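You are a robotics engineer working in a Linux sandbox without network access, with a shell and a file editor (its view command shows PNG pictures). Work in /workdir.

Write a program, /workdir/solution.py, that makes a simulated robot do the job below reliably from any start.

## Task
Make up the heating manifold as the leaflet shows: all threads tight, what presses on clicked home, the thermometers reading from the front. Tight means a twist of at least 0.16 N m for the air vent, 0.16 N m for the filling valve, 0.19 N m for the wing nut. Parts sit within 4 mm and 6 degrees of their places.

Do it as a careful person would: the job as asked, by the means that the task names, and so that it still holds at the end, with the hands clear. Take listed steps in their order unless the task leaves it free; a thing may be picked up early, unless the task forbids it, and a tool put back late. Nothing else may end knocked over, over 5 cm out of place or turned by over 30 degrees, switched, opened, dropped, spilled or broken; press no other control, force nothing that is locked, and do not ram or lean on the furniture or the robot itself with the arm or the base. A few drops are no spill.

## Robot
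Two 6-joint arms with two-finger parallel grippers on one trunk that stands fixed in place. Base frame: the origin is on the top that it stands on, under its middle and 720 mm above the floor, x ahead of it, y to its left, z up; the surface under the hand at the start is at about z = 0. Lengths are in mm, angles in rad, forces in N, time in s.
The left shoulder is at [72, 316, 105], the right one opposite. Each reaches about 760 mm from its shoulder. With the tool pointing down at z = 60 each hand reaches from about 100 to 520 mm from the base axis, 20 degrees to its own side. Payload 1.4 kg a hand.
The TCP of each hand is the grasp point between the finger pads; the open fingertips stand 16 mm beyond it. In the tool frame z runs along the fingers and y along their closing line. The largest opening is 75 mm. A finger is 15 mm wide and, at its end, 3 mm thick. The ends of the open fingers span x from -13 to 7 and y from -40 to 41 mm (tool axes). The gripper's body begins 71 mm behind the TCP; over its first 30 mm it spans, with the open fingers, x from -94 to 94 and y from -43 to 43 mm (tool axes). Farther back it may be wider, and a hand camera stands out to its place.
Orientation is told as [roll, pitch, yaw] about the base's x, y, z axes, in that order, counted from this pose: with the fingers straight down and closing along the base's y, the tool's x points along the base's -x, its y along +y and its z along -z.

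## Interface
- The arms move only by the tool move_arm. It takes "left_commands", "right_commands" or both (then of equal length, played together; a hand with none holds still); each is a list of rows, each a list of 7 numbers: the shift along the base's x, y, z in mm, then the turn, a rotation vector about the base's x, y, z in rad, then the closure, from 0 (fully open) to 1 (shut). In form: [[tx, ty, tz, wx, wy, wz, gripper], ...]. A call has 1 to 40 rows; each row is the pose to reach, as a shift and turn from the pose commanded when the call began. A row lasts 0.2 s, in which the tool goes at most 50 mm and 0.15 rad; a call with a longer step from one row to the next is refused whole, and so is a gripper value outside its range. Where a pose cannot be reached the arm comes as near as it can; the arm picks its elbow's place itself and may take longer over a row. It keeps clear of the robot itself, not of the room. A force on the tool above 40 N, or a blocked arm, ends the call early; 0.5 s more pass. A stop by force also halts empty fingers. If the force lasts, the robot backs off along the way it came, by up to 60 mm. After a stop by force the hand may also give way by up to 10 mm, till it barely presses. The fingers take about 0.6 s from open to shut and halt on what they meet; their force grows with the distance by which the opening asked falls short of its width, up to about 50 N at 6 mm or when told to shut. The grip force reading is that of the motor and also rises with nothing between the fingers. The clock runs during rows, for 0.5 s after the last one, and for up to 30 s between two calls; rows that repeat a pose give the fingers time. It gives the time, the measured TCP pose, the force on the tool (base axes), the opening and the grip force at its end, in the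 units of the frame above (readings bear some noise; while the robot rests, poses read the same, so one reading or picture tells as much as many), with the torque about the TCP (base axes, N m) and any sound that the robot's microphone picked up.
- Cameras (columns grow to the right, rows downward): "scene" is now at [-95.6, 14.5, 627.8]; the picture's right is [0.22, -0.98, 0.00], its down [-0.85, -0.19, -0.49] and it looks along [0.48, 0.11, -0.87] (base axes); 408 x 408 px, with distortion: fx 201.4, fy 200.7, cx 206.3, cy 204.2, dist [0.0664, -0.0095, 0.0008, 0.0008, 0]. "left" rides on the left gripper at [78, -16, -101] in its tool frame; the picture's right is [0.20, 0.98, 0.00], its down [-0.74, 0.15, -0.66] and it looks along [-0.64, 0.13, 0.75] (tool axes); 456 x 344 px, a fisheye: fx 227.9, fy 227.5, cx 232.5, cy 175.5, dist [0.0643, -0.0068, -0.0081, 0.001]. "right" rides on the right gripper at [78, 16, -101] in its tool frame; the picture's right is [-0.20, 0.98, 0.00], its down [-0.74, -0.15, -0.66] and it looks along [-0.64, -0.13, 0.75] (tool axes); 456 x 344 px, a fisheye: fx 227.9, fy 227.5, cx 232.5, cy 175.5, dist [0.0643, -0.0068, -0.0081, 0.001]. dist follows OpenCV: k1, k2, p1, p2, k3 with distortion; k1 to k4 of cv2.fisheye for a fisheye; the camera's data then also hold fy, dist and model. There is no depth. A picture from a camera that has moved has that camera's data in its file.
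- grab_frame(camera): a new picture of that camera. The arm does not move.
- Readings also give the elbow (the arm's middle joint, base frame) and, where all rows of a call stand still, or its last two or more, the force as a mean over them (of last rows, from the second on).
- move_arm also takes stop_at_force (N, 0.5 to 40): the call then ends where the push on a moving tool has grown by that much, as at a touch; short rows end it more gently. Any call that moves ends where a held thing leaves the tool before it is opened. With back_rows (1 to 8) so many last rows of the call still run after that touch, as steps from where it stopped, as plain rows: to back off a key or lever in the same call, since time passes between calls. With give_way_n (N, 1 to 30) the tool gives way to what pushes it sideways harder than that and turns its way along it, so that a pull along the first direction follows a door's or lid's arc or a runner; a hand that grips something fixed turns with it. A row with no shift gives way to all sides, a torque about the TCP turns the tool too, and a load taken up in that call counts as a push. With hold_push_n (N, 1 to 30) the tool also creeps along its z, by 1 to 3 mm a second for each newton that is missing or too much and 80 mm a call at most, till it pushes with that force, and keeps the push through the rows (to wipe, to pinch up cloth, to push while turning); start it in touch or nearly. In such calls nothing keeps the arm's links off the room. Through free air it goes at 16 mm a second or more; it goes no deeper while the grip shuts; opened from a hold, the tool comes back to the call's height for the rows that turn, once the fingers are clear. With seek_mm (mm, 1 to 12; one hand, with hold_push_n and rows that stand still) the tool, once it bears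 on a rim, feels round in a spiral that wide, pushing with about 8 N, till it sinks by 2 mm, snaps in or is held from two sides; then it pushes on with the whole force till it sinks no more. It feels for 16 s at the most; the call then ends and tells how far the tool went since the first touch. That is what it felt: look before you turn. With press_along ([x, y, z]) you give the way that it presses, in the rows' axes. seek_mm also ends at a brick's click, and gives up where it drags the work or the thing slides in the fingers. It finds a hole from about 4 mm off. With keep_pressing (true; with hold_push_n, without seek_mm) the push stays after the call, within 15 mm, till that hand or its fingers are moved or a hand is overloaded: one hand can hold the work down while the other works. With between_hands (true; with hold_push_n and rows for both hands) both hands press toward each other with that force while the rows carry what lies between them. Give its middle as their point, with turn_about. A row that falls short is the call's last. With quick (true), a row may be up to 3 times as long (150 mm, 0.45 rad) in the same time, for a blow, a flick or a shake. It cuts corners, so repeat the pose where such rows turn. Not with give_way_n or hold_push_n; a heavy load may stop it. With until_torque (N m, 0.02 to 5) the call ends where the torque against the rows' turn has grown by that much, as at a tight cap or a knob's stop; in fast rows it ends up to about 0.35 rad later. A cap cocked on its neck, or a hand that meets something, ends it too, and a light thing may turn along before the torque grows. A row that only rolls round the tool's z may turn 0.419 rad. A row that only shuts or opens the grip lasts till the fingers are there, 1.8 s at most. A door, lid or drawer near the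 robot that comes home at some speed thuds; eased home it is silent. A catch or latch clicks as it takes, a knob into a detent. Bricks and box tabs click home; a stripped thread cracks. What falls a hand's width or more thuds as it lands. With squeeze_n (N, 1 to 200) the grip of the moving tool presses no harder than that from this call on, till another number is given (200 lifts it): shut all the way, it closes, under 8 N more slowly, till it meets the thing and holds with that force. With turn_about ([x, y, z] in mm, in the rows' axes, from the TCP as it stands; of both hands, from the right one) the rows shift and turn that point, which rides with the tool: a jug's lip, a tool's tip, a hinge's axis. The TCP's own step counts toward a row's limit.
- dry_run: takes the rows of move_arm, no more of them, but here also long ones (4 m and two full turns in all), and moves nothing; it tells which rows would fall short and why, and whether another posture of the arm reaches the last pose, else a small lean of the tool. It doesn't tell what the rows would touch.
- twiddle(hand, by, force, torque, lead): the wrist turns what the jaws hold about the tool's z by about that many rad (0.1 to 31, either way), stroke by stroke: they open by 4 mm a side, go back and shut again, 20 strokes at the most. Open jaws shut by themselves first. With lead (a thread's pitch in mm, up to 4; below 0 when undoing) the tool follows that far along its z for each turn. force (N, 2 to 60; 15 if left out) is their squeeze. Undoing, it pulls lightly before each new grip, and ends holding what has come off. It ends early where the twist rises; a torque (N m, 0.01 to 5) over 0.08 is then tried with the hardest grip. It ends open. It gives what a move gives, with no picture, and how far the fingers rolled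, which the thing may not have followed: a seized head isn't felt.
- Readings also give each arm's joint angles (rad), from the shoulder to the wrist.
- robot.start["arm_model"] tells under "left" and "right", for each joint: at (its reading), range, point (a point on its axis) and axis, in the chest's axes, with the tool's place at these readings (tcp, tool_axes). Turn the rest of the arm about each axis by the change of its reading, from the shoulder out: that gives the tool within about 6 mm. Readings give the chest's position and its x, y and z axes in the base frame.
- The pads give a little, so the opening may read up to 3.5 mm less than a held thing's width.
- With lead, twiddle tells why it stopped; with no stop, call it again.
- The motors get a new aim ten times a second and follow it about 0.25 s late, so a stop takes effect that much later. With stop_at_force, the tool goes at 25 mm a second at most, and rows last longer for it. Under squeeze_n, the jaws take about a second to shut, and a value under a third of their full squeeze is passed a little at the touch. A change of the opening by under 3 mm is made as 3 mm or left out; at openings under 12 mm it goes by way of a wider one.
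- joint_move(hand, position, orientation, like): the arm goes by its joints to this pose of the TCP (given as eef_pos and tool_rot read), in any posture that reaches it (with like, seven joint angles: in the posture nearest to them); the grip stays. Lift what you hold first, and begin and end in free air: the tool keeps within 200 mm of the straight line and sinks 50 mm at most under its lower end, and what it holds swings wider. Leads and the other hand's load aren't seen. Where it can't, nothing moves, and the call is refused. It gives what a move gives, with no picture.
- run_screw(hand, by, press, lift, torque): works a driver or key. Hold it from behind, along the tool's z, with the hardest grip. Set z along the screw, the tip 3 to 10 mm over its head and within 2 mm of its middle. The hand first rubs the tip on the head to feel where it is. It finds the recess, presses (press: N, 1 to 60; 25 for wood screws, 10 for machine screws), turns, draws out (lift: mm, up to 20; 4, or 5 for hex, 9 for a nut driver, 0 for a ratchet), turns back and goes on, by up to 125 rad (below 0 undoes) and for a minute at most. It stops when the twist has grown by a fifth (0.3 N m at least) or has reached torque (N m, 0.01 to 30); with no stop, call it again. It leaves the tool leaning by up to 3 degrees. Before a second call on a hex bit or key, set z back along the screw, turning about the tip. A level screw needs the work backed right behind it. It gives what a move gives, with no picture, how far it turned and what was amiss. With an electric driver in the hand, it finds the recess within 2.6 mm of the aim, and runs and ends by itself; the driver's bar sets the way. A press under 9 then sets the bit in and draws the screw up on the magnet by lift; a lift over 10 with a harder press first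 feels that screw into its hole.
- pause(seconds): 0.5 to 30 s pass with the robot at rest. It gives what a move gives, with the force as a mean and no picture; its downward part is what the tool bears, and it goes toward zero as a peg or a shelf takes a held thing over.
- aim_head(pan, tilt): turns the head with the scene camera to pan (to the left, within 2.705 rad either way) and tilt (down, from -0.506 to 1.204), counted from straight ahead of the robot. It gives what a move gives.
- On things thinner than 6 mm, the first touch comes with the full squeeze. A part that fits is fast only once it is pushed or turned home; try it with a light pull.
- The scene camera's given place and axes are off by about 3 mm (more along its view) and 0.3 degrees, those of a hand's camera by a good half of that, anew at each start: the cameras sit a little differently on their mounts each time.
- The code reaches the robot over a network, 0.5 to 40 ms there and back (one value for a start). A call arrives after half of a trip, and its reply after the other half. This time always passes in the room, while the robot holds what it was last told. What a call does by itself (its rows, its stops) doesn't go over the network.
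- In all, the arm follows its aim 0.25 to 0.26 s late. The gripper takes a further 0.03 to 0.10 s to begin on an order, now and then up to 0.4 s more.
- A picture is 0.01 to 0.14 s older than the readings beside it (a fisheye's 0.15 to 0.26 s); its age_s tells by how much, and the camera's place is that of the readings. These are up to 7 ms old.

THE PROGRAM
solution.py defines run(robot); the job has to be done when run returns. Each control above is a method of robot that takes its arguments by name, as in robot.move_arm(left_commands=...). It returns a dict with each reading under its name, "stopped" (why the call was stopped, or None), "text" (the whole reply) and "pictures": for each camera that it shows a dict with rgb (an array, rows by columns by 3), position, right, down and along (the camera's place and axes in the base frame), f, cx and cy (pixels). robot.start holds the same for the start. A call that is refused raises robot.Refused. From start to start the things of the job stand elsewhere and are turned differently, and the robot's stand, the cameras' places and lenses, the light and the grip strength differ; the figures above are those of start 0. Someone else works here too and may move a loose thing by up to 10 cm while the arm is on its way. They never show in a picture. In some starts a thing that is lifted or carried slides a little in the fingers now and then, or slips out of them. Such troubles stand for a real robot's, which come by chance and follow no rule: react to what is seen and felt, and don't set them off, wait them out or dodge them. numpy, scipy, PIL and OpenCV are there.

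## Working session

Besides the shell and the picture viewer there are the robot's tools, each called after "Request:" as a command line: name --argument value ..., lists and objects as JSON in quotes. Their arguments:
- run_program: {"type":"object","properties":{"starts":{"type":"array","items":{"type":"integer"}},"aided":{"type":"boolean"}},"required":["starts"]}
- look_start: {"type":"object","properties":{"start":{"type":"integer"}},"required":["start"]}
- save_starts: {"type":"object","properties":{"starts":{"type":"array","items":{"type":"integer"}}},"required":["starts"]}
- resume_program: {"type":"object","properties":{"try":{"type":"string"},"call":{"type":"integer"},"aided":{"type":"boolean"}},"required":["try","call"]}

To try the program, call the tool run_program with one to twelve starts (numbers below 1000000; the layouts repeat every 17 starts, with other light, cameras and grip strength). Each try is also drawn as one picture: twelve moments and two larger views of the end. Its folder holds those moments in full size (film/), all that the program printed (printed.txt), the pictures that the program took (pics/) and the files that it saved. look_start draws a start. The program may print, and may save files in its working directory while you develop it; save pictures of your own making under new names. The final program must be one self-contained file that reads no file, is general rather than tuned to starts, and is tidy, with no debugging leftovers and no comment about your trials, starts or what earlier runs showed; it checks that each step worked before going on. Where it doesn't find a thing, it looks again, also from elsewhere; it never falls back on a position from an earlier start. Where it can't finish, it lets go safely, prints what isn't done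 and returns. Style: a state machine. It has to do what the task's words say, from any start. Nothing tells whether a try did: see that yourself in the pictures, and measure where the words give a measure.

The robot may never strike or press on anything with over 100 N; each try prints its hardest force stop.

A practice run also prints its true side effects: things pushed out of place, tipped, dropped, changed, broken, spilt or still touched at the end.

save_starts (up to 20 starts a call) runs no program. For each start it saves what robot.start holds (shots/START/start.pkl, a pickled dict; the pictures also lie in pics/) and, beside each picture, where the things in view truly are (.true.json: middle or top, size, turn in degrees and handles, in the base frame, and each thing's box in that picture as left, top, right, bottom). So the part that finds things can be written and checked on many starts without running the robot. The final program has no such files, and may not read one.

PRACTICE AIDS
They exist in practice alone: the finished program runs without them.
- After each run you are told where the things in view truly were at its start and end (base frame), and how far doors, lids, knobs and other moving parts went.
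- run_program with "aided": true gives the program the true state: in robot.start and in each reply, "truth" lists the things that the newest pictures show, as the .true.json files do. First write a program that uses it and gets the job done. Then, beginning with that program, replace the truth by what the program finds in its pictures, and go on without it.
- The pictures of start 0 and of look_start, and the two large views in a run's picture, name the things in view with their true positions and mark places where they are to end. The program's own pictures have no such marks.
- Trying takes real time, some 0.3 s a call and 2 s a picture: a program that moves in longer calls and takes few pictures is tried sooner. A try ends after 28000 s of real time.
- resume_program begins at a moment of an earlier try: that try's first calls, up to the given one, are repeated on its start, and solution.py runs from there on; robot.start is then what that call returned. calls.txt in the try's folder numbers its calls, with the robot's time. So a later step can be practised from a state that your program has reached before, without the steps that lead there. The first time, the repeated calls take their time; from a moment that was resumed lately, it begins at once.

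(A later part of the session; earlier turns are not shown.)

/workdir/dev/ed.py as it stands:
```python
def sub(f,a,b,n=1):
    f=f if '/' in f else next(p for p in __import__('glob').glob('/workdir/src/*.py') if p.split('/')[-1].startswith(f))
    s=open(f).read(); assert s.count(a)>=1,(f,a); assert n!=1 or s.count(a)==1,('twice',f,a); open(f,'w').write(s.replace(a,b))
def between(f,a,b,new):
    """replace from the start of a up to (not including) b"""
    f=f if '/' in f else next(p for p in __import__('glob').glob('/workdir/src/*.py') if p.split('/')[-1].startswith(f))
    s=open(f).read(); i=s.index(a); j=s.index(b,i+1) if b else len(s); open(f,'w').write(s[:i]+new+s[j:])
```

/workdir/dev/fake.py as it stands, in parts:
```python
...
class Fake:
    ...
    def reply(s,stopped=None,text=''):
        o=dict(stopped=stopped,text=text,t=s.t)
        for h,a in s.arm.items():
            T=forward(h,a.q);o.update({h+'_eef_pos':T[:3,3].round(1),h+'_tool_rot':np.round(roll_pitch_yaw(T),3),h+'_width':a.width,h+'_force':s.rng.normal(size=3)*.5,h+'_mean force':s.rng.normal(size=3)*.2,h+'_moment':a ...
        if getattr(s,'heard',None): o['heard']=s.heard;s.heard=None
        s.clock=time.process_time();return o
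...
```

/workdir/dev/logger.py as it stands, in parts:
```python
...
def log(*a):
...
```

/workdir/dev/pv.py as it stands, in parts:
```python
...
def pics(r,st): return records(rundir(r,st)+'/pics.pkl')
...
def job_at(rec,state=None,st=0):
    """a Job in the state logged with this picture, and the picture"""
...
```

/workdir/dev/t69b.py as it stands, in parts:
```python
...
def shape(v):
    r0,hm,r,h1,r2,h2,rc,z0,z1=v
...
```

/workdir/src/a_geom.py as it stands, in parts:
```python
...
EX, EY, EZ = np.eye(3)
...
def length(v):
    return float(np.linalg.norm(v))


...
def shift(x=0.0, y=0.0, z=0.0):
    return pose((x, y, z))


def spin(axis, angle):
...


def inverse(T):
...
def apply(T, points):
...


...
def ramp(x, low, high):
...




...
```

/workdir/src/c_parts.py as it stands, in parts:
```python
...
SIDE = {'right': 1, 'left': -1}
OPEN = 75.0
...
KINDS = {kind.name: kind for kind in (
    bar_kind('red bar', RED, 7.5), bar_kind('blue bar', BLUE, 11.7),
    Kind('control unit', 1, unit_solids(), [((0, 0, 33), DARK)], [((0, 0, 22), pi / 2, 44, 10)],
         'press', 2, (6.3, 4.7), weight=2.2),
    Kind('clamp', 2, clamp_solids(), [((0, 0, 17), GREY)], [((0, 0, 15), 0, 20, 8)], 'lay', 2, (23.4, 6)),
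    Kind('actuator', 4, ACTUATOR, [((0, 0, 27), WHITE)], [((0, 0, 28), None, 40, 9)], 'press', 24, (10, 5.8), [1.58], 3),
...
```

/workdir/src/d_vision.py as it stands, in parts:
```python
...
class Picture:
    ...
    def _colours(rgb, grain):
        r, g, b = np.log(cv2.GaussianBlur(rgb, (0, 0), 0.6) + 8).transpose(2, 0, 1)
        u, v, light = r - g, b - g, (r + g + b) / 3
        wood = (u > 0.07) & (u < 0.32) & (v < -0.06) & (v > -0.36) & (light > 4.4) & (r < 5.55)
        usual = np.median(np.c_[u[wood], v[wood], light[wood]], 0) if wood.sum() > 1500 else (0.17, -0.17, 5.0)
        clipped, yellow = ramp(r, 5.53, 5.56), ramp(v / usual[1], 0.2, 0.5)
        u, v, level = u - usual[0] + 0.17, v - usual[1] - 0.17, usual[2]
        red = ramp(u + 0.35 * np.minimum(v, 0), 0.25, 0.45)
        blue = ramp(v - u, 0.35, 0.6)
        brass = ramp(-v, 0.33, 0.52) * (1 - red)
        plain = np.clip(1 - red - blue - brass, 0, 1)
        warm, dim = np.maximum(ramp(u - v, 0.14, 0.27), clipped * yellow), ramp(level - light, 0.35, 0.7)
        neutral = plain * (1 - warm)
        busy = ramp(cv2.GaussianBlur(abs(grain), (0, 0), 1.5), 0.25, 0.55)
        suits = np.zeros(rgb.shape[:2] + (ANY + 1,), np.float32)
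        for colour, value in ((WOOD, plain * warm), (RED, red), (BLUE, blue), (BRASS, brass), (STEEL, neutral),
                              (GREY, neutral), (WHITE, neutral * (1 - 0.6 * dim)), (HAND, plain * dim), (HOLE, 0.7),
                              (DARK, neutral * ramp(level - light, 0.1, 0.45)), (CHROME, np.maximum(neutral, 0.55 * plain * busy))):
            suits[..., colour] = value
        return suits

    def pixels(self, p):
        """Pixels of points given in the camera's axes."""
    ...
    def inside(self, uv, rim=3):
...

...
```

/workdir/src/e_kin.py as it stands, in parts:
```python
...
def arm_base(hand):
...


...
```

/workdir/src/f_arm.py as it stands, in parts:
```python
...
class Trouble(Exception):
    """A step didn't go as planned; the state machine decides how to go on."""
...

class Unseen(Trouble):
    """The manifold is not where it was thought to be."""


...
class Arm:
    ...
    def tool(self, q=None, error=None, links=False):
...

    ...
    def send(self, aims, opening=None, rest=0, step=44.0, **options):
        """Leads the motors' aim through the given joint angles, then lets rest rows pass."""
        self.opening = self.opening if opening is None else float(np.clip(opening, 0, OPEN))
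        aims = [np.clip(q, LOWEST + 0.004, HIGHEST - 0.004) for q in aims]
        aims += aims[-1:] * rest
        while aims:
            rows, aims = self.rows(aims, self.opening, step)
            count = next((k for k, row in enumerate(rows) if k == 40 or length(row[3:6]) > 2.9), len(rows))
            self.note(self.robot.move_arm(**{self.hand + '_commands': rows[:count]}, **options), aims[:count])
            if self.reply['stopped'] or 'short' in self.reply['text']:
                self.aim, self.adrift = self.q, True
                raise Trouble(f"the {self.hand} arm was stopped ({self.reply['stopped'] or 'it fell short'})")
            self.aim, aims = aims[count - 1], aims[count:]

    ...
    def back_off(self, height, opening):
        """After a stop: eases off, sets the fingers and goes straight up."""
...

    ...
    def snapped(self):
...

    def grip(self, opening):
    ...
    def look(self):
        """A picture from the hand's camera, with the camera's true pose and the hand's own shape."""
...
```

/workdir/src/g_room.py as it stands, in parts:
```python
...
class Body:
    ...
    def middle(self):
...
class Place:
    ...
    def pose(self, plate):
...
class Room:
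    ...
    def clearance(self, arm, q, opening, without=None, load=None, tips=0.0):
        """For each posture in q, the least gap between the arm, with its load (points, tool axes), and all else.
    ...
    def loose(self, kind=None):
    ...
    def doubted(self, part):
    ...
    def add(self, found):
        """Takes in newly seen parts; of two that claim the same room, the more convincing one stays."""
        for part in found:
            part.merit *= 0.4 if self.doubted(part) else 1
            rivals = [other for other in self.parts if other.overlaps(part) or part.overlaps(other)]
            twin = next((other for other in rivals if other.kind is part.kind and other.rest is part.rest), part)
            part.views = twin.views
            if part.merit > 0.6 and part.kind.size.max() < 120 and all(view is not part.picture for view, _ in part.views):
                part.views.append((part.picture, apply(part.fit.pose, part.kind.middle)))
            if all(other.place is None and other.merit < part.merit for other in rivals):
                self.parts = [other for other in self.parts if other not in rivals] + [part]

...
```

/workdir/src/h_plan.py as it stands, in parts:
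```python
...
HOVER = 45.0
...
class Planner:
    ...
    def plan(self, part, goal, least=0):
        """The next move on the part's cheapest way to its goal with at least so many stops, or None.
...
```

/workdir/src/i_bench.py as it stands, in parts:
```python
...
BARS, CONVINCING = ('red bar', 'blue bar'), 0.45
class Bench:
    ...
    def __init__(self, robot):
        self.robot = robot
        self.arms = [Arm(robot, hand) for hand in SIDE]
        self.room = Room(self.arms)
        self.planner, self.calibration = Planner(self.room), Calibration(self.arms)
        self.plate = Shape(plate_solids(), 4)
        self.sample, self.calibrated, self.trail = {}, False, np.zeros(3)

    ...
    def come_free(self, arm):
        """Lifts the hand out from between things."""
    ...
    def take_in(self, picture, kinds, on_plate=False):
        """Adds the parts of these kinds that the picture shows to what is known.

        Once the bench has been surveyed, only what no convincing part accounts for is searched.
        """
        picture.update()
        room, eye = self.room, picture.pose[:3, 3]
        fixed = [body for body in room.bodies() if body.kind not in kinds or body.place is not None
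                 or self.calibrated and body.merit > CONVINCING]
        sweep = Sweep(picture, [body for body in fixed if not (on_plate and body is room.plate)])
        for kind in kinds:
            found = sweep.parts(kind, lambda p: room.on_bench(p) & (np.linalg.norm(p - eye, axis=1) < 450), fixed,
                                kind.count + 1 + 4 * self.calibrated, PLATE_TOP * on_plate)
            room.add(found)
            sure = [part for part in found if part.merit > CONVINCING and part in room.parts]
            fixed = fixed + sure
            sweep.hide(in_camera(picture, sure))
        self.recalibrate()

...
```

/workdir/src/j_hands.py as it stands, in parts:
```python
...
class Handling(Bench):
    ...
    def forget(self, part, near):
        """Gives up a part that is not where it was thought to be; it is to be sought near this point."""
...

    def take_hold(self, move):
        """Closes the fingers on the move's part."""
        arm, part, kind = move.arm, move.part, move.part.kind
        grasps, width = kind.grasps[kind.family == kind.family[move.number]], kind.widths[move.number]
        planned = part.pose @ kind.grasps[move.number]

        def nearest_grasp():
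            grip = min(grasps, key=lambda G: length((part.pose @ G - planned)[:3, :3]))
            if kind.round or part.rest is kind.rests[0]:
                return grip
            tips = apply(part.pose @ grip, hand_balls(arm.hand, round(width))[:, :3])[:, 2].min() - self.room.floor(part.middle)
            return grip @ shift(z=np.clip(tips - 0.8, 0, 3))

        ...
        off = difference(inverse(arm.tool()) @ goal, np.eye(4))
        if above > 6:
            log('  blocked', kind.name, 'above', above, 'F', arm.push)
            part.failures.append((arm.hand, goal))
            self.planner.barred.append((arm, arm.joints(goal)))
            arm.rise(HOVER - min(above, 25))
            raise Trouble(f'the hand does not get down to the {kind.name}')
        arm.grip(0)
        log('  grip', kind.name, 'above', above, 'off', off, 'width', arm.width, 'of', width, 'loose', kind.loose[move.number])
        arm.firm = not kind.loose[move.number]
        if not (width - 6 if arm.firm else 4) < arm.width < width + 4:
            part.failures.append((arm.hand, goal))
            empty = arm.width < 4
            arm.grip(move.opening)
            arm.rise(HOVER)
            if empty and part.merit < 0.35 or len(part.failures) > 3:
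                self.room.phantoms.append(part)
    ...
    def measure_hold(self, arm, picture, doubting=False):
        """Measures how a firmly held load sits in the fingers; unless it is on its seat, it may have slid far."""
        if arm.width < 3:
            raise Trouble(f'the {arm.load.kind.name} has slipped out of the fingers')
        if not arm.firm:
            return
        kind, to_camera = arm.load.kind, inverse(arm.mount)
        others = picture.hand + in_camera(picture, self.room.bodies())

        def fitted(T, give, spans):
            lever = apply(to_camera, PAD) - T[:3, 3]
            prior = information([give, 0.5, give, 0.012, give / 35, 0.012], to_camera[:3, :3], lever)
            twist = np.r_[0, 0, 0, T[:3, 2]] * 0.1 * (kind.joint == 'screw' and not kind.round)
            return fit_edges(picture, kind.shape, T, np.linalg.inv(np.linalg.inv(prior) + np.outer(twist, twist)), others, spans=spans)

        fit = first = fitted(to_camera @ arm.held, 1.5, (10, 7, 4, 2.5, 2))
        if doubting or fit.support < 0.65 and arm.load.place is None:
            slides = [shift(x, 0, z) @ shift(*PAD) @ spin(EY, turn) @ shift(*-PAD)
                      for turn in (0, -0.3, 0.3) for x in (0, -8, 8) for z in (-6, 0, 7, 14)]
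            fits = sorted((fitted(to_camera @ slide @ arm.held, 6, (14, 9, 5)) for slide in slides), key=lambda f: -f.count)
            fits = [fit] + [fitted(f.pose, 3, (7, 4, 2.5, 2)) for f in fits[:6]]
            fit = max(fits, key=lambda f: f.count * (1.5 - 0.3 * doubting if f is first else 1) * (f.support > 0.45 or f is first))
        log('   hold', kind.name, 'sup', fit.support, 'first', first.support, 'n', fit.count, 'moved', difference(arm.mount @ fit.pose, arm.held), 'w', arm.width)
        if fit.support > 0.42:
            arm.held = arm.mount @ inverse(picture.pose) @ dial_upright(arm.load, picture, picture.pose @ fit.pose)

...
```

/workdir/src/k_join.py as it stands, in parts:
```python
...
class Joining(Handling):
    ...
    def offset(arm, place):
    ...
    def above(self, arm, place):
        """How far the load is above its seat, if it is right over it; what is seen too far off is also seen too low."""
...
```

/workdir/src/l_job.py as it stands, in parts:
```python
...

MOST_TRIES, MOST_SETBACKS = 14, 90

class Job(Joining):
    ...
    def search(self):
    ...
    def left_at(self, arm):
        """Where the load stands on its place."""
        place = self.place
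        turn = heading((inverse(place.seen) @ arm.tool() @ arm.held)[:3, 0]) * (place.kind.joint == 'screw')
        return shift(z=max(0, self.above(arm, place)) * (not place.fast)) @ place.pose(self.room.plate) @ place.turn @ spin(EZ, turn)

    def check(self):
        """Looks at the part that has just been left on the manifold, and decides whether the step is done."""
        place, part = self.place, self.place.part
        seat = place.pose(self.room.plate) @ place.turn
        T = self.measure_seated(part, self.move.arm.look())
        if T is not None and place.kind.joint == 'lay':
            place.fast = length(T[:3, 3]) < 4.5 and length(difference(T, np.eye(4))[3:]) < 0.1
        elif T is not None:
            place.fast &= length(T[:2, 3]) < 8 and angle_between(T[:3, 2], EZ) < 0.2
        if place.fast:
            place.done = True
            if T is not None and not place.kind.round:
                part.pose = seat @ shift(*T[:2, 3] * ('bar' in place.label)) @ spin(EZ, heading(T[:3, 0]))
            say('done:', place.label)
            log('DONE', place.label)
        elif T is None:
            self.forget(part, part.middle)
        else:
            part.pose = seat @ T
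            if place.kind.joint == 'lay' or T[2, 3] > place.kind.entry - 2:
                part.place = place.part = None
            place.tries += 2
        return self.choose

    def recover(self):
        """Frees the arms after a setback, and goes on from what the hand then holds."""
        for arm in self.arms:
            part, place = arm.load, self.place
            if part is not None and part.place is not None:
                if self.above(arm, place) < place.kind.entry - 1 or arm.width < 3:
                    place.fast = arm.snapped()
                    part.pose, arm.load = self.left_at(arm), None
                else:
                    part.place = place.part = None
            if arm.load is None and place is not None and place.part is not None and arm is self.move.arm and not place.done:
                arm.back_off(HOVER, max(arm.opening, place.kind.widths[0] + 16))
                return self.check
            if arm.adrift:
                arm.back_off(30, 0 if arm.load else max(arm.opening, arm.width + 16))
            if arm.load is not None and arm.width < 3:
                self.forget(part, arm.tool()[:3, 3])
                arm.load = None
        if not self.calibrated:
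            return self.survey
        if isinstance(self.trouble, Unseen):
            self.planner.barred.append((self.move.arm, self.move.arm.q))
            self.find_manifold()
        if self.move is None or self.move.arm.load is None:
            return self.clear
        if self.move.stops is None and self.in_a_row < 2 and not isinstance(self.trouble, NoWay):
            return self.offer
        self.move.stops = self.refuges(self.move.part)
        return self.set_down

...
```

```bash
cd /workdir/dev; grep -n "TROUBLE" ../runs/018_start*/log.txt | sed 's/.*018_start//' | cut -c1-130; cat t71.py
```

```text
13/log.txt:30: 416 170 TROUBLE the red thermometer lies otherwise than thought
13/log.txt:364:1383 748 TROUBLE the right arm was stopped (stopped in row 9 (right hand): the held thing left the tool; the comman
13/log.txt:374:1578 858 TROUBLE the left arm has no clear way
13/log.txt:385:1606 865 TROUBLE the right arm has no clear way
13/log.txt:399:1816 978 TROUBLE the right arm has no clear way
13/log.txt:413:2020 1093 TROUBLE the left arm has no clear way
13/log.txt:424:2020 1098 TROUBLE the left arm has no clear way
13/log.txt:435:2042 1106 TROUBLE the right arm has no clear way
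13/log.txt:446:2042 1111 TROUBLE the left arm has no clear way
13/log.txt:460:2256 1228 TROUBLE the left arm has no clear way
13/log.txt:471:2256 1233 TROUBLE the left arm has no clear way
13/log.txt:956:3089 1676 TROUBLE the blue thermometer lies otherwise than thought
15/log.txt:14: 396 159 TROUBLE the red thermometer lies otherwise than thought
15/log.txt:67: 530 235 TROUBLE the control unit lies otherwise than thought
15/log.txt:275: 894 456 TROUBLE the fingers did not close on the clamp as they should
15/log.txt:282: 905 462 TROUBLE the clamp is not where it was
15/log.txt:621:2184 1252 TROUBLE the wing nut does not go onto its place
15/log.txt:1008:3282 1862 TROUBLE the left arm has no clear way
15/log.txt:1019:3282 1867 TROUBLE the left arm has no clear way
15/log.txt:1030:3282 1872 TROUBLE the left arm has no clear way
15/log.txt:1444:4163 2299 TROUBLE the left arm was stopped (stopped in row 7 (left hand): the held thing left the tool; the comman
15/log.txt:1498:4453 2469 TROUBLE the fingers did not close on the air vent as they should
15/log.txt:1514:4626 2589 TROUBLE the left arm was stopped (stopped in row 6 (left hand): the held thing left the tool; the comman
15/log.txt:1700:5524 3075 TROUBLE the air vent is not where it was
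15/log.txt:1712:5695 3192 TROUBLE the fingers did not close on the air vent as they should
15/log.txt:1722:5853 3303 TROUBLE the air vent is not where it was
23/log.txt:318:1223 662 TROUBLE the clamp does not go onto its place
23/log.txt:482:1502 822 TROUBLE the clamp does not go onto its place
23/log.txt:547:1642 896 TROUBLE the hand does not get down to the wing nut
23/log.txt:704:2294 1302 TROUBLE the right arm was stopped (stopped in row 3 (right hand): the held thing left the tool; the comma
23/log.txt:1880:5070 2771 TROUBLE the fingers did not close on the filling valve as they should
28/log.txt:12: 390 162 TROUBLE the clamp lies otherwise than thought
28/log.txt:426:1564 848 TROUBLE the fingers did not close on the wing nut as they should
28/log.txt:433:1567 852 TROUBLE the wing nut lies otherwise than thought
28/log.txt:454:1622 884 TROUBLE the fingers did not close on the wing nut as they should
28/log.txt:461:1633 889 TROUBLE the wing nut lies otherwise than thought
28/log.txt:496:1687 923 TROUBLE there is no room to turn the wing nut
28/log.txt:1009:2966 1622 TROUBLE the right arm has no clear way
28/log.txt:1020:2978 1629 TROUBLE the left arm has no clear way
28/log.txt:1028:2995 1634 TROUBLE the left arm was stopped (it fell short)
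28/log.txt:1039:3000 1642 TROUBLE the left arm has no clear way
28/log.txt:1050:3015 1649 TROUBLE the right arm has no clear way
28/log.txt:1061:3015 1654 TROUBLE the right arm has no clear way
28/log.txt:1403:3694 2027 TROUBLE the fingers did not close on the filling valve as they should
28/log.txt:1420:3716 2046 TROUBLE the left arm has no clear way
from pv import *
def test(st,a,z,name,truth):
    P=[p for p in pics('18',st) if a<=p['n']<=z];kind=KINDS[name];truth=np.array(truth,float)
    for rec in P:
        b,arm,pic=job_at(rec,st=st);room=b.room;b.calibrated=True
        uv=pic.pixels(apply(inverse(pic.pose),truth));d=length(truth-pic.pose[:3,3])
        if not pic.inside(uv[None])[0] or d>450: continue
        fixed=[x for x in room.bodies() if x.kind is not kind or x.place is not None]
        sw=Sweep(pic,fixed);t=time.time()
        found=sw.parts(kind,lambda p: room.on_bench(p)&(np.linalg.norm(p-pic.pose[:3,3],axis=1)<450),fixed,kind.count+5,0)
        near=sw.parts(kind,lambda p: np.linalg.norm((p-truth)[:,:2],axis=1)<25,fixed,2,0,3)
        f=lambda L:' '.join('(%d,%d,%d)%.2f[s%.2f n%d b%.2f]'%(*p.middle,p.merit,p.fit.support,p.fit.count,p.fit.bare) for p in L[:2])
        print(st,rec['n'],'d',int(d),uv.round(),'shows',sw.shows(uv[None])[0],'|',f(found),'| near',f(near),'%.1fs'%(time.time()-t))
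if __name__=='__main__':
    test(13,752,800,'wing nut',(668,-378,9))
    test(15,2302,2400,'filling valve',(478,218,15))
```

```bash
cd /workdir/dev; sed -n '998,1034p' ../runs/018_start15/log.txt | grep -v STATE | cut -c1-230 | awk '!s[substr($0,10)]++' | head -14; echo; sed -n '999,1066p' ../runs/018_start28/log.txt | grep -v STATE | cut -c1-260 | awk '!s[substr($0,10,60)]++' | head -30
```

```text
3276 1855 DONE flow meter 3
3276 1855 checkpoint 1855
3276 1855 PLAN flow meter 4 [133 98.9 14.1] merit 0.975 left cost 11.7 final False tilt 0.798
3282 1858     ! dry_run left hand would fall short: row 11, 12 (row 11: the arm would meet the robot's body; short by 31.0 mm and 0.105 rad; no clear posture reaches the last pose from here; it does with the tool turned by [-0.157
3282 1859     ! dry_run left hand would fall short: row 12, 13 (row 12: the arm would meet the robot's body; short by 29.0 mm and 0.105 rad; no clear posture reaches the last pose from here; it does with the tool turned by [-0.157
3282 1861     ! dry_run left hand would fall short: row 13, 14 (row 13: the arm would meet the robot's body; short by 17.0 mm and 0.0 rad; no clear posture reaches the last pose from here; it does with the tool turned by [-0.157, 
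3282 1862 TROUBLE the left arm has no clear way
3282 1862 PLAN flow meter 4 [133 98.9 14.1] merit 0.975 left cost 12.9 final False tilt 0.835
3282 1863     ! dry_run left hand would fall short: row 11, 12 (row 11: the arm would meet the robot's body; short by 29.0 mm and 0.105 rad; no clear posture reaches the last pose from here; it does with the tool turned by [-0.244
3282 1864     ! dry_run left hand would fall short: row 12, 13 (row 12: the arm would meet the robot's body; short by 27.0 mm and 0.087 rad; no clear posture reaches the last pose from here; it does with the tool turned by [-0.244
3282 1866     ! dry_run left hand would fall short: row 13, 14 (row 13: the arm would meet the robot's body; short by 15.0 mm and 0.0 rad; no clear posture reaches the last pose from here; it does with the tool turned by [-0.244, 
3282 1868     ! dry_run left hand would fall short: row 12, 13 (row 12: the arm would meet the robot's body; short by 31.0 mm and 0.105 rad; no clear posture reaches the last pose from here; it does with the tool turned by [0.035,
3282 1869     ! dry_run left hand would fall short: row 13, 14 (row 13: the arm would meet the robot's body; short by 30.0 mm and 0.105 rad; no clear posture reaches the last pose from here; it does with the tool turned by [0.035,
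3282 1872     ! dry_run left hand would fall short: row 14, 15 (row 14: the arm would meet the robot's body; short by 20.0 mm and 0.0 rad; no clear posture reaches the last pose from here; it does with the tool turned by [0.035, -

2966 1617 DONE actuator 2
2966 1617 checkpoint 1617
2966 1617 PLAN actuator 3 [131 -219 20.3] merit 0.847 right cost 7.04 final False tilt 0.588
2966 1618     ! dry_run right hand would fall short: row 21 (row 21: the arm would meet the robot's body; short by 31.0 mm and 0.0 rad; no clear posture reaches the last pose from here)
2966 1619     ! dry_run right hand would fall short: row 22 (row 22: the arm would meet the robot's body; short by 31.0 mm and 0.0 rad; no clear posture reaches the last pose from here)
2966 1621     ! dry_run right hand would fall short: row 19 (row 19: the arm would meet the robot's body; short by 33.0 mm and 0.0 rad; no clear posture reaches the last pose from here)
2966 1622     ! dry_run right hand would fall short: row 23 (row 23: the arm would meet the robot's body; short by 32.0 mm and 0.0 rad; no clear posture reaches the last pose from here)
2966 1622 TROUBLE the right arm has no clear way
2966 1622 PLAN actuator 3 [131 -219 20.3] merit 0.847 left cost 9.21 final False tilt 0.828
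2978 1625     ! dry_run left hand would fall short: row 21 (row 21: the arm would meet the robot's body; short by 8.0 mm and 0.017 rad; no clear posture reaches the last pose from here; it does with the tool turned by [-0.157, 0.122, -0.175] rad about the base
2978 1626     ! dry_run left hand would fall short: row 22 (row 22: the arm would meet the robot's body; short by 7.0 mm and 0.017 rad; no clear posture reaches the last pose from here; it does with the tool turned by [-0.157, 0.122, -0.175] rad about the base
2978 1628     ! dry_run left hand would fall short: row 25 (row 25: the arm would meet the robot's body; short by 8.0 mm and 0.017 rad; no clear posture reaches the last pose from here; it does with the tool turned by [-0.157, 0.122, -0.175] rad about the base
2978 1629     ! dry_run left hand would fall short: row 24 (row 24: the arm would meet the robot's body; short by 8.0 mm and 0.017 rad; no clear posture reaches the last pose from here; it does with the tool turned by [-0.157, 0.122, -0.175] rad about the base
2978 1629 TROUBLE the left arm has no clear way
2978 1629 PLAN actuator 3 [131 -219 20.3] merit 0.847 left cost 10 final False tilt 0.588
2993 1633    remeasure actuator q 0.853 first 0.853 hidden False n 155 moved [-0.6 0.5 2.7|-0.003 -0.003 0.022]
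2995 1634     ! move_arm left hand out of reach, approached as far as the arm can: row 7 (row 7: the arm would meet the robot's body; short by 10.0 mm and 0.017 rad)
2995 1634 TROUBLE the left arm was stopped (it fell short)
3000 1637 PLAN actuator 3 [130 -219 22.9] merit 0.853 left cost 9.22 final False tilt 0.71
3000 1638     ! dry_run left hand would fall short: row 3 (row 3: the arm would meet the robot's body; short by 26.0 mm and 0.035 rad; no clear posture reaches the last pose from here)
3000 1639     ! dry_run left hand would fall short: row 4 (row 4: the arm would meet the robot's body; short by 27.0 mm and 0.035 rad; no clear posture reaches the last pose from here)
3000 1640     ! dry_run left hand would fall short: row 13 (row 13: the arm would meet the robot's body; short by 27.0 mm and 0.035 rad; no clear posture reaches the last pose from here)
3000 1641     ! dry_run left hand would fall short: row 2 (row 2: the arm would meet the robot's body; short by 25.0 mm and 0.035 rad; no clear posture reaches the last pose from here)
3000 1642 PLAN actuator 3 [130 -219 22.9] merit 0.853 right cost 10.5 final False tilt 0.378
3015 1645     ! dry_run right hand would fall short: row 20 (row 20: the arm would meet the robot's body; short by 28.0 mm and 0.0 rad; no clear posture reaches the last pose from here)
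3015 1649 PLAN actuator 3 [130 -219 22.9] merit 0.853 right cost 10.7 final False tilt 0.262
3015 1650     ! dry_run right hand would fall short: row 18 (row 18: the arm would meet the robot's body; short by 27.0 mm and 0.0 rad; no clear posture reaches the last pose from here; it does with the tool turned by [-0.017, 0.506, -0.122] rad about the base
3015 1654 PLAN actuator 3 [130 -219 22.9] merit 0.853 right cost 10.8 final False tilt 0.298
```

```bash
cd /workdir/dev; sed -n '415,503p' ../runs/018_start28/log.txt | grep -v "STATE\|manifold sup\|steered" | cut -c1-190 | head -64
```

```text
1541 834   set down wing nut miss [-0.8 -1.6 0.0|0.004 -0.010 0.000] above 0.398 F 1.24 lean 1.57
1545 837    remeasure actuator q 0.806 first 0.806 hidden False n 66.3 moved [-0.1 0.8 -0.3|0.007 -0.007 0.043]
1545 837    remeasure wing nut q 0.696 first 0.696 hidden False n 125 moved [3.8 -6.1 -1.8|0.279 0.113 -0.128]
1545 837 PLAN left wing nut [458 -477 6.97] merit 0.696 right cost 9.6 final False tilt 0.393
1551 841    remeasure wing nut q 0.754 first 0.754 hidden False n 106 moved [0.5 -0.9 -0.4|0.279 0.096 -0.001]
1554 843    remeasure wing nut q 0.766 first 0.766 hidden False n 131 moved [-0.8 -0.9 0.7|0.297 0.099 0.025]
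1560 846   grip wing nut above 1.16 off [-1.0 0.1 1.7|-0.011 0.003 -0.023] width 0 of 44 loose False
1564 848 TROUBLE the fingers did not close on the wing nut as they should
1564 848 PLAN left wing nut [458 -479 6.86] merit 0.766 right cost 12.6 final False tilt 0.393
1567 852    remeasure wing nut q 0.649 first 0.032 hidden False n 71.5 moved [24.3 3.4 6.4|0.568 0.036 2.545]
1567 852 TROUBLE the wing nut lies otherwise than thought
1567 852 PLAN left wing nut [503 -473 8.62] merit 0.766 right cost 15.1 final False tilt 0.225
1573 856    remeasure wing nut q 0.454 first 0.402 hidden False n 73.9 moved [-2.1 2.3 -0.5|0.010 -0.033 0.105]
1577 858    remeasure wing nut q 0.543 first 0.543 hidden False n 97.7 moved [4.0 -0.4 -0.9|-0.013 0.021 0.017]
1583 861   grip wing nut above 1.39 off [-1.2 0.8 1.7|-0.003 0.001 -0.006] width 42.4 of 44 loose False
1585 863    hold wing nut sup 0.933 first 0.933 n 113 moved [0.5 0.4 0.3|-0.043 0.011 0.037] w 42.4
1590 867    hold wing nut sup 1 first 1 n 121 moved [-0.1 0.1 0.3|0.034 0.034 -0.026] w 42.4
1597 870   set down wing nut miss [-0.8 -1.5 0.0|0.005 0.014 0.021] above -0.562 F 0.42 lean 1.57
1601 873    remeasure wing nut q 0.593 first 0.593 hidden False n 103 moved [-5.2 -2.0 -0.3|-0.139 -0.195 0.032]
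1601 873 PLAN left wing nut [400 -549 8.5] merit 0.766 right cost 6.49 final False tilt 0.524
1608 877    remeasure wing nut q 0.878 first 0.878 hidden False n 81.3 moved [2.6 1.2 -0.7|0.054 0.069 -0.024]
1612 879    remeasure wing nut q 0.903 first 0.903 hidden False n 100 moved [-0.1 -0.2 -0.7|0.004 -0.029 -0.005]
1618 882   grip wing nut above 0.736 off [-0.7 -1.2 0.5|-0.022 0.020 0.009] width 0 of 44 loose False
1622 884 TROUBLE the fingers did not close on the wing nut as they should
1622 884 PLAN left wing nut [402 -548 7.42] merit 0.903 right cost 8.78 final False tilt 0.524
1633 889    remeasure wing nut q 0.481 first 0 hidden False n 57.6 moved [-38.8 30.2 -8.1|0.335 -1.693 -1.279]
1633 889 TROUBLE the wing nut lies otherwise than thought
1633 889 PLAN left wing nut [358 -527 10.6] merit 0.903 right cost 0.237 final True tilt 0.133
1639 893    remeasure actuator q 0.943 first 0.943 hidden False n 159 moved [-0.3 0.7 -0.5|0.010 -0.010 0.001]
1639 893    remeasure wing nut q 0.644 first 0.644 hidden False n 87.9 moved [-4.7 0.4 -0.2|0.000 0.006 -0.031]
1642 895    remeasure wing nut q 0.493 first 0.493 hidden False n 98.9 moved [-0.1 -0.5 -0.4|0.001 0.013 -0.002]
1648 898   grip wing nut above -0.341 off [-1.8 -0.7 -0.6|-0.008 -0.006 0.006] width 42.4 of 44 loose False
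1650 900    hold wing nut sup 1 first 1 n 120 moved [0.2 0.1 1.4|0.002 0.023 -0.025] w 42.4
1659 905    hold wing nut sup 0.875 first 0.875 n 105 moved [-0.1 0.2 0.1|-0.004 0.005 0.012] w 42.4
1659 905    SEEN [0.1 0.5 39.2|0.066 -0.067 -0.011] view 2.22
1662 907    hold wing nut sup 0.817 first 0.817 n 97.7 moved [-0.013 0.022 -0.029 -0.001 0.005 -0.001] w 42.4
1662 907    SEEN [0.1 0.6 25.7|0.037 -0.047 -0.007] view 2.27
1671 911   lowered [0.7 0.0 7.3|0.002 -0.022 -0.006] F 3.83
1671 912    hold wing nut sup 0.868 first 0.868 n 104 moved [0.6 -0.0 0.0|-0.003 0.001 0.013] w 42.4
1671 912    SEEN [0.6 0.2 8.1|0.004 -0.019 -0.020] view 2.33
1674 914    stroke 0.4 of 0.4 lag/M 7/3 1/5 w 42.4 
1676 916    hold wing nut sup 0.939 first 0.939 n 113 moved [0.2 -0.1 -0.4|-0.001 0.005 -0.001] w 42.4
1676 916    SEEN [0.3 -0.2 8.4|-0.003 -0.026 -0.420] view 1.93
1676 916    turned 0.4 above 8.36 tight False
1686 921    regrip back 0.00 tilt 0.13 [-0.6 1.5 0.3|-0.003 0.009 0.007] w 42.4
1686 921    stroke 0 of -0.1 lag/M  w 42.4 
1687 923    hold wing nut sup 0.788 first 0.788 n 95.9 moved [1.0 -0.1 0.8|-0.006 0.043 -0.027] w 42.4
1687 923    SEEN [0.8 -1.0 9.5|-0.024 -0.033 -0.393] view 2.04
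1687 923    turned 0.4 above 9.46 tight False
1687 923 TROUBLE there is no room to turn the wing nut
1693 927    seated wing nut sup 0.946 n 104 off [0.2 -0.5 8.9|-0.003 0.014 -0.370]
1693 927 PLAN left wing nut [398 -28.4 84.1] merit 0.903 left cost 1.83 final True tilt 0.254
```

```bash
cd /workdir/dev; python3 - <<'EOF'
import glob,re,numpy as np
num=r'-?\d*\.?\d+(?:e-?\d+)?'
for f in sorted(glob.glob('/workdir/runs/01[5-8]_start*/log.txt')):
    L=open(f).read().split('\n');R=[]
    for i,l in enumerate(L):
        if 'PLAN' in l: plan=l;R=[]
        if 'remeasure wing nut' in l:
            v=[float(x) for x in re.findall(num,l[l.index('['):])];R.append('%.2f'%np.hypot(v[3],v[4]))
        if 'grip wing nut' in l or 'blocked wing' in l:
            z=re.search(r'\[(.*?)\]',plan).group(1);sd=next((x for x in L[i:i+14] if 'set down' in x),'')
            print(f.split('/')[3].replace('_start','/'),l.split()[1],z,'tilt',plan.split()[-1][:4],plan.split()[-3][0],'roll',R,re.sub(r'off \[.*\]','',l[l.index('wing nut')+9:]).replace('loose ','').replace('width','w'),'->'+sd.split()[-1] if sd else '')
EOF
```

```text
016/3 178 344 -278 25.9 tilt 0.52 T roll ['0.06', '0.05', '0.06', '0.00'] above -0.019  w 41.8 of 44 False 
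016/3 424 367 -402 8.95 tilt 0.26 F roll ['0.02', '0.03'] above 1.76  w 42.5 of 44 False ->0.524
016/3 536 364 -401 11.4 tilt 0 T roll ['0.02', '0.00'] above -0.866  w 42.5 of 44 False 
016/5 190 364 -401 11.4 tilt 0 T roll ['0.07', '0.09'] above 2.83  w 42.2 of 44 False ->0.131
017/0 506 349 -190 9.27 tilt 0.78 F roll ['0.02', '0.04', '0.01'] above 1.5  w 42.4 of 44 False ->0.131
017/0 528 376 -224 11.6 tilt 0.13 T roll ['0.06', '0.02', '0.03'] above -0.182  w 42.5 of 44 False 
017/0 839 280 -248 9.44 tilt 0.13 F roll ['0.02', '0.02'] above 0.446  w 42.5 of 44 False 
017/0 859 189 -120 9.04 tilt 0.39 F roll ['0.23', '0.27'] above 1.12  w 41.2 of 44 False 
017/3 212 203 28.6 29 tilt 0.00 T roll ['0.03', '0.03', '0.03'] above 0.61  w 42.3 of 44 False ->0.393
017/3 437 475 -269 10.9 tilt 0.03 T roll ['0.03', '0.01'] above 0.691  w 42.3 of 44 False 
017/3 775 366 -402 9.24 tilt 0.26 F roll ['0.03', '0.04'] above 2.44  w 42.3 of 44 False ->0.524
017/3 800 217 -151 12.2 tilt 0.09 T roll ['0.03', '0.03'] above -0.142  w 42.3 of 44 False 
018/13 412 257 -518 9.04 tilt 0.39 F roll ['0.06', '0.06'] above 1.29  w 42.6 of 44 False ->0.393
018/13 433 220 -499 11.5 tilt 0.02 T roll ['0.01', '0.01'] above 0.053  w 42.6 of 44 False 
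018/13 747 664 -408 9.04 tilt 0.78 F roll ['0.02', '0.01'] above 0.927  w 42.6 of 44 False 
018/15 688 216 -620 9.04 tilt 0.78 F roll ['0.05', '0.02'] above 2.37  w 42.3 of 44 False ->0.131
018/15 711 236 -547 11.5 tilt 0.00 T roll ['0.01', '0.01'] above 0.818  w 42.4 of 44 False 
018/15 1051 537 -681 9.04 tilt 0.78 F roll ['0.01', '0.02'] above 1.49  w 42.4 of 44 False ->1.57
018/15 1073 230 -480 9.37 tilt 0.65 F roll ['0.11', '0.12'] above 4.63  w 41.2 of 44 False ->0.131
018/15 1094 226 -474 12.2 tilt 0.00 T roll ['0.00', '0.03'] above 0.708  w 42.4 of 44 False 
018/15 1645 400 -29.7 76.8 tilt 0.11 T roll ['0.01', '0.01'] above 1.21  w 42.4 of 44 False 
018/23 895 486 -533 9.04 tilt 0.39 F roll ['0.04', '0.03'] above 7.43 F 4.38 ->0.131
018/23 907 487 -534 10.6 tilt 0.78 F roll ['0.04', '0.04'] above 1.35  w 42.6 of 44 False ->0.131
018/23 928 428 -497 11.1 tilt 0.00 T roll ['0.02', '0.01'] above 0.706  w 42.6 of 44 False 
018/23 1222 402 -171 77.2 tilt 0.03 T roll ['0.00', '0.01'] above -0.46  w 42.6 of 44 False 
018/23 1267 602 -465 9.04 tilt 0.52 F roll ['0.03', '0.03'] above 1.07  w 42.6 of 44 False ->1.57
018/23 1292 333 -501 9.33 tilt 0.65 F roll ['0.02', '0.06'] above 4.9  w 41.3 of 44 False ->1.57
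018/23 1330 238 -369 11.7 tilt 0.26 T roll ['0.03', '0.00'] above 0.436  w 42.6 of 44 False 
018/23 1735 401 66.8 80.3 tilt 0.12 T roll ['0.04', '0.00'] above 0.225  w 42.2 of 44 False 
018/23 2033 402 67 76.6 tilt 0.13 T roll ['0.04', '0.00'] above 0.008  w 42.2 of 44 False 
018/28 475 335 -642 7.79 tilt 0.13 F roll ['0.03', '0.05'] above 1.36  w 42.4 of 44 False ->0.524
018/28 497 360 -540 9.85 tilt 0.02 T roll ['0.02', '0.04'] above -0.965  w 42.4 of 44 False 
018/28 824 687 -516 9.04 tilt 0.85 F roll ['0.02', '0.00'] above 2.27  w 39.8 of 46 True ->1.57
018/28 846 458 -477 6.97 tilt 0.39 F roll ['0.30', '0.31'] above 1.16  w 0 of 44 False 
018/28 861 503 -473 8.62 tilt 0.22 F roll ['0.03', '0.02'] above 1.39  w 42.4 of 44 False ->1.57
018/28 882 400 -549 8.5 tilt 0.52 F roll ['0.09', '0.03'] above 0.736  w 0 of 44 False 
018/28 898 358 -527 10.6 tilt 0.13 T roll ['0.01', '0.01'] above -0.341  w 42.4 of 44 False 
018/28 940 398 -28.4 84.1 tilt 0.25 T roll ['0.01', '0.02'] above 0.997  w 42.4 of 44 False 
```

```bash
cd /workdir; cat > /tmp/e1.py <<'EOF'
from ed import *
sub('d_', """        suits = np.zeros(rgb.shape[:2]""", """        brass = np.maximum(brass, 0.6 * clipped * plain * cv2.dilate(np.float32(brass), np.ones((9, 9))))
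        suits = np.zeros(rgb.shape[:2]""")
sub('j_', "np.clip(tips - 0.8, 0, 3)", "np.clip(tips + 0.2, 0, 4)")
sub('i_', "{}, False, np.zeros(3)", "{}, False, -500 * EX")
sub('i_', """        Once the bench has been surveyed, only what no convincing part accounts for is searched.
""", """        Once the bench has been surveyed, only what no convincing part accounts for is searched. What is seen near the
        trail of a lost part gets the benefit of the doubt.
""")
sub('i_', """            room.add(found)
            sure =""", """            for part in found:
                part.merit += 0.2 * ramp(-length((part.middle - self.trail)[:2]), -150, -60) * (part.merit < CONVINCING)
            room.add(found)
            sure =""")
sub('g_', """            part.merit *= 0.4 if self.doubted(part) else 1
""", """            at_foot = part.kind.weight < 1 and min(length((part.middle - arm_base(hand))[:2]) for hand in SIDE) < 98
            part.merit *= 0.4 if at_foot or self.doubted(part) else 1
""")
sub('j_', '''    def take_hold(self, move):
''', '''    def lose(self, arm):
        """Looks below the hand for the load that has slipped out of it."""
        part, arm.load = arm.load, None
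        self.forget(part, arm.tool()[:3, 3] * (1, 1, 0))
        self.come_free(arm)
        if self.room.clearance(arm, arm.q[None], OPEN)[0] > 3:
            arm.grip(OPEN)
        self.take_in(arm.look(), [part.kind])
        log('   LOST', part.kind.name, self.trail, [(p.middle.round(), round(p.merit, 2)) for p in self.room.loose(part.kind)])

    def take_hold(self, move):
''')
sub('l_', "MOST_TRIES, MOST_SETBACKS = 14, 90", "MOST_TRIES, MOST_SETBACKS = 14, 150")
sub('l_', """        return shift(z=max(0, self.above(arm, place)) * (not place.fast)) @ place.pose(self.room.plate) @ place.turn @ spin(EZ, turn)
""", """        height = np.clip(self.above(arm, place), 0, place.kind.lodged) * (not place.fast)
        return shift(z=height) @ place.pose(self.room.plate) @ place.turn @ spin(EZ, turn)
""")
sub('l_', "T[2, 3] > place.kind.entry - 2:", "T[2, 3] > place.kind.lodged + 2:")
between('l_', "    def recover(self):", "        if not self.calibrated:", '''    def recover(self):
        """Frees the arms after a setback, and goes on from what the hand then holds."""
        for arm in self.arms:
            part, place, empty = arm.load, self.place, arm.width < 3
            if part is not None and place.seen is not None and self.move.stops is None:
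                if length(self.offset(arm, place)[:2]) < 12 and empty or part.place and self.above(arm, place) < place.kind.lodged + 2:
                    place.part, part.place, place.fast = part, place, arm.snapped()
                    part.pose, arm.load = self.left_at(arm), None
                else:
                    part.place = place.part = None
            if arm.load is None and place is not None and place.part is not None and arm is self.move.arm and not place.done:
                arm.back_off(HOVER, max(arm.opening, place.kind.widths[0] + 16))
                return self.check
            if arm.adrift:
                arm.back_off(30 * (not empty), 0 if arm.load else max(arm.opening, arm.width + 16))
            if arm.load is not None and arm.width < 3:
                self.lose(arm)
''')
sub('l_', """        if self.move is None or self.move.arm.load is None:
            return self.clear
""", """        if self.move is None or self.move.arm.load is None:
            if isinstance(self.trouble, NoWay):
                self.place.tries -= 0.75
            return self.clear
""")
EOF
PYTHONPATH=dev python3 /tmp/e1.py; sed -n '/def recover/,/def refuges/p' src/l_job.py
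```

```text
    def recover(self):
        """Frees the arms after a setback, and goes on from what the hand then holds."""
        for arm in self.arms:
            part, place, empty = arm.load, self.place, arm.width < 3
            if part is not None and place.seen is not None and self.move.stops is None:
                if length(self.offset(arm, place)[:2]) < 12 and empty or part.place and self.above(arm, place) < place.kind.lodged + 2:
                    place.part, part.place, place.fast = part, place, arm.snapped()
                    part.pose, arm.load = self.left_at(arm), None
                else:
                    part.place = place.part = None
            if arm.load is None and place is not None and place.part is not None and arm is self.move.arm and not place.done:
                arm.back_off(HOVER, max(arm.opening, place.kind.widths[0] + 16))
                return self.check
            if arm.adrift:
                arm.back_off(30 * (not empty), 0 if arm.load else max(arm.opening, arm.width + 16))
            if arm.load is not None and arm.width < 3:
                self.lose(arm)
        if not self.calibrated:
            return self.survey
        if isinstance(self.trouble, Unseen):
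            self.planner.barred.append((self.move.arm, self.move.arm.q))
            self.find_manifold()
        if self.move is None or self.move.arm.load is None:
            if isinstance(self.trouble, NoWay):
                self.place.tries -= 0.75
            return self.clear
        if self.move.stops is None and self.in_a_row < 2 and not isinstance(self.trouble, NoWay):
            return self.offer
        self.move.stops = self.refuges(self.move.part)
        return self.set_down

    def refuges(self, part):
```

```bash
cd /workdir/dev; sed -n '690,730p' ../runs/018_start23/log.txt | grep -v "manifold sup\|steered" | cut -c1-200 | head -30
```

```text
2252 1279    remeasure actuator q 1 first 1 hidden True n 63.2 moved [0.6 3.8 -0.9|0.001 -0.005 -0.010]
2252 1279    remeasure wing nut q 0.492 first 0.492 hidden False n 78.5 moved [3.4 -1.7 0.6|0.043 0.033 0.186]
2252 1279 STATE clear
2252 1279 STATE choose
2252 1279 PLAN left wing nut [333 -501 9.33] merit 0.769 right cost 6.77 final False tilt 0.654
2252 1279 STATE pick
2259 1283    remeasure actuator q 0.906 first 0.906 hidden False n 74.1 moved [-1.7 1.1 0.5|0.000 -0.001 0.010]
2259 1283    remeasure wing nut q 0.995 first 0.995 hidden False n 94.6 moved [-2.2 0.3 0.0|-0.003 -0.018 -0.148]
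2263 1285    remeasure wing nut q 0.989 first 0.989 hidden False n 120 moved [-0.1 -0.2 0.1|0.014 0.063 0.004]
2277 1292   grip wing nut above 4.9 off [-2.5 -2.1 4.2|-0.035 -0.013 0.021] width 41.3 of 44 loose False
2279 1294    hold wing nut sup 1 first 1 n 108 moved [-0.4 -0.1 0.4|0.035 -0.026 0.033] w 41.3
2279 1294 STATE set_down
2286 1298    hold wing nut sup 1 first 1 n 108 moved [0.1 0.1 -0.8|0.044 0.001 0.043] w 41.3
2294 1302     ! move_arm stopped in row 3 (right hand): the held thing left the tool; the commanded pose is now the measured one
2294 1302 TROUBLE the right arm was stopped (stopped in row 3 (right hand): the held thing left the tool; the commanded pose is now the measured one)
2294 1302 STATE recover
2299 1305 STATE set_down
2306 1309    hold wing nut sup 0.319 first 0.053 n 34.7 moved [4.8 -0.1 13.1|-0.032 0.142 -0.029] w 3.2
2336 1318   set down wing nut miss [7.1 -12.8 -0.0|-0.127 -0.065 0.016] above 36 F 26.7 lean 1.57
2340 1321    remeasure wing nut q 0.849 first 0.21 hidden False n 65 moved [3.6 16.3 -12.7|-1.403 1.624 -0.971]
2340 1321 STATE clear
2340 1321 STATE choose
2340 1321 PLAN left wing nut [238 -369 11.7] merit 0.995 right cost 0.701 final True tilt 0.262
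2340 1321 STATE pick
2346 1325    remeasure actuator q 0 first 0 hidden True n 9.35 moved [0.3 -1.4 0.0|0.000 -0.000 -0.021]
2346 1325    remeasure wing nut q 0.66 first 0.66 hidden False n 86.2 moved [0.6 -1.7 -0.1|0.000 0.031 0.012]
2350 1327    remeasure wing nut q 0.489 first 0.489 hidden False n 85.4 moved [-0.5 0.8 0.5|-0.000 -0.003 -0.022]
2356 1330   grip wing nut above 0.436 off [-1.6 0.3 0.1|-0.005 0.029 0.003] width 42.6 of 44 loose False
2359 1332    hold wing nut sup 1 first 1 n 117 moved [-0.4 -0.1 0.5|0.004 -0.005 -0.013] w 42.6
2359 1332 STATE offer
```

```bash
cd /workdir; cat > /tmp/e1.py <<'EOF'
from ed import *
sub('f_', '''class Unseen(Trouble):''', '''class Slipped(Trouble):
    """The load has left the fingers."""


class Unseen(Trouble):''')
sub('f_', """                raise Trouble(f"the {self.hand} arm was stopped ({self.reply['stopped'] or 'it fell short'})")
""", """                why = self.reply['stopped'] or 'it fell short'
                raise (Slipped if 'left the tool' in why else Trouble)(f'the {self.hand} arm was stopped ({why})')
""")
sub('j_', "raise Trouble(f'the {arm.load.kind.name} has slipped", "raise Slipped(f'the {arm.load.kind.name} has slipped")
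sub('j_', """        self.come_free(arm)
        if self.room.clearance(arm, arm.q[None], OPEN)[0] > 3:
            arm.grip(OPEN)
""", """        arm.back_off(25, part.kind.widths[0] + 22)
""")
sub('j_', "'loose', kind.loose[move.number])", "'loose', kind.loose[move.number], 'F', arm.push)")
between('l_', "    def recover(self):", "        if not self.calibrated:", '''    def recover(self):
        """Frees the arms after a setback, and goes on from what the hand then holds."""
        for arm in self.arms:
            part, place, empty = arm.load, self.place, isinstance(self.trouble, Slipped) or arm.width < 3
            if part is not None and place.seen is not None and self.move.stops is None:
                dropped_on = empty and length(self.offset(arm, place)[:2]) < 12
                if dropped_on or part.place is not None and self.above(arm, place) < place.kind.lodged + 2:
                    place.part, part.place, place.fast = part, place, arm.snapped()
                    part.pose, arm.load = self.left_at(arm), None
                else:
                    part.place = place.part = None
            if arm.load is None and place is not None and place.part is not None and arm is self.move.arm and not place.done:
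                arm.back_off(HOVER, max(arm.opening, place.kind.widths[0] + 16))
                return self.check
            if arm.load is not None and empty:
                self.lose(arm)
            elif arm.adrift:
                arm.back_off(30, 0 if arm.load else max(arm.opening, arm.width + 16))
''')
EOF
PYTHONPATH=dev python3 /tmp/e1.py; cd dev; sed -n '70,200p' fake.py | cut -c1-260 | tail -32
```

```text
                d=difference(A,B);assert length(d[:3])<=50 and (length(d[3:])<=.15 or angle_between(A[:3,2],B[:3,2])<.01 and length(d[3:])<=.419),d
            for T,r in zip(Ts[1:],rows):
                s.t+=.2;text=s.step(h,T) or '';s.grip(h,OPEN*(1-r[6]))
                if text: print('   FAKE:',text);break
        s.t+=.5;return s.reply(None,text)
    def dry_run(s,**kw): return dict(text='every row is in reach')
    def joint_move(s,hand,position,orientation,like=None):
        s.think();s.step(hand,reported_pose({hand+'_eef_pos':position,hand+'_tool_rot':orientation},hand));s.t+=1;return s.reply()
    def pause(s,seconds): s.think();s.t+=seconds;return s.reply()
    def aim_head(s,pan,tilt): s.think();s.pan=pan;s.t+=1;return s.reply()
    def grab_frame(s,camera):
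        s.think();d=dict(s.s0['pictures'][camera]);bodies=s.fixed+[(t.shape,t.pose) for t in s.things]
        if camera=='scene':
            C=told=spin(EZ,s.pan-s.s0['head pan, tilt'][0])@Picture(d).pose
        else:
            a=s.arm[camera];C=a.tool()@a.mount;told=forward(camera,a.q)@a.nominal;bodies=bodies+[(hand_shape(round(a.width)),a.tool())]
        if camera not in s.rays:
            p=Picture(d);s.rays[camera]=p.rays(np.stack(np.meshgrid(*[np.arange(n) for n in p.size]),-1).reshape(-1,2))
        rays=s.rays[camera];depth=np.full(len(rays),np.inf);col=np.full(len(rays),WOOD)
        for sh,T in bodies:
            B=inverse(C)@T;c=apply(B,(sh.low+sh.high)/2);r=length(sh.high-sh.low)/2
            i=np.nonzero((c@c-np.maximum(rays@c,0)**2<r*r))[0]
            dd,cc=first_hit([(sh,B)],rays[i]);m=dd<depth[i];depth[i[m]]=dd[m];col[i[m]]=cc[m]
        im=np.array([COL[k] for k in range(ANY+1)],np.float32)[col].reshape(d['rgb'].shape)
        d.update(rgb=np.clip(cv2.GaussianBlur(im,(0,0),.7)+s.rng.normal(size=im.shape)*2,0,255).astype(np.uint8),position=told[:3,3],right=told[:3,0],down=told[:3,1],along=told[:3,2])
        s.clock=time.process_time();return dict(pictures={camera:d})
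if __name__=='__main__':
    import runpy
    st=int(sys.argv[1]);os.makedirs(f'/workdir/v/f{st}',exist_ok=True);os.chdir(f'/workdir/v/f{st}')
    R=Fake(st);runpy.run_path(sys.argv[2] if len(sys.argv)>2 else '/workdir/solution.py')['run'](R)
    print('t',R.t)
    for h,a in R.arm.items(): print('true',h,a.error,a.mount[:3,3])
```

```bash
cd /workdir/dev; cat > t76.py <<'EOF'
"""would take_in find a slipped part?"""
from pv import *
def test(st,a,z,name,truth,trail):
    P=[p for p in pics('18',st) if a<=p['n']<=z];kind=KINDS[name];truth=np.array(truth,float)
    for rec in P:
        b,arm,pic=job_at(rec,st=st);room=b.room;b.calibrated=True;b.trail=np.array(trail,float);pic.opening=rec['width']
        uv=pic.pixels(apply(inverse(pic.pose),truth));d=length(truth-pic.pose[:3,3])
        if not pic.inside(uv[None])[0] or d>450: continue
        room.parts=[p for p in room.parts if p.kind is not kind or p.place];t=time.time();b.take_in(pic,[kind])
        print(st,rec['n'],'d',int(d),uv.round(),' '.join('(%d,%d,%d)%.2f'%(*p.middle,p.merit) for p in sorted(room.loose(kind),key=lambda p:-p.merit)[:3]),'%.1fs'%(time.time()-t))
test(13,749,800,'wing nut',(668,-378,9),(650,-400,0))
test(15,2300,2400,'filling valve',(478,218,15),(470,230,0))
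EOF
python3 t76.py
```

```text
13 755 d 309 [168. 134.] (681,-249,9)0.16 1.5s
13 759 d 318 [268. 162.]  1.7s
13 763 d 319 [270. 162.]  1.7s
13 767 d 350 [221. 286.] (393,-511,8)0.12 0.4s
13 771 d 354 [278. 134.]  1.6s
13 796 d 435 [302. 325.]  1.4s
15 2307 d 264 [295. 122.] (476,219,14)0.39 0.1s
15 2311 d 309 [185. 113.]  0.1s
15 2315 d 271 [ 55. 160.] (477,217,14)0.56 0.1s
15 2347 d 318 [187.  15.]  0.1s
```

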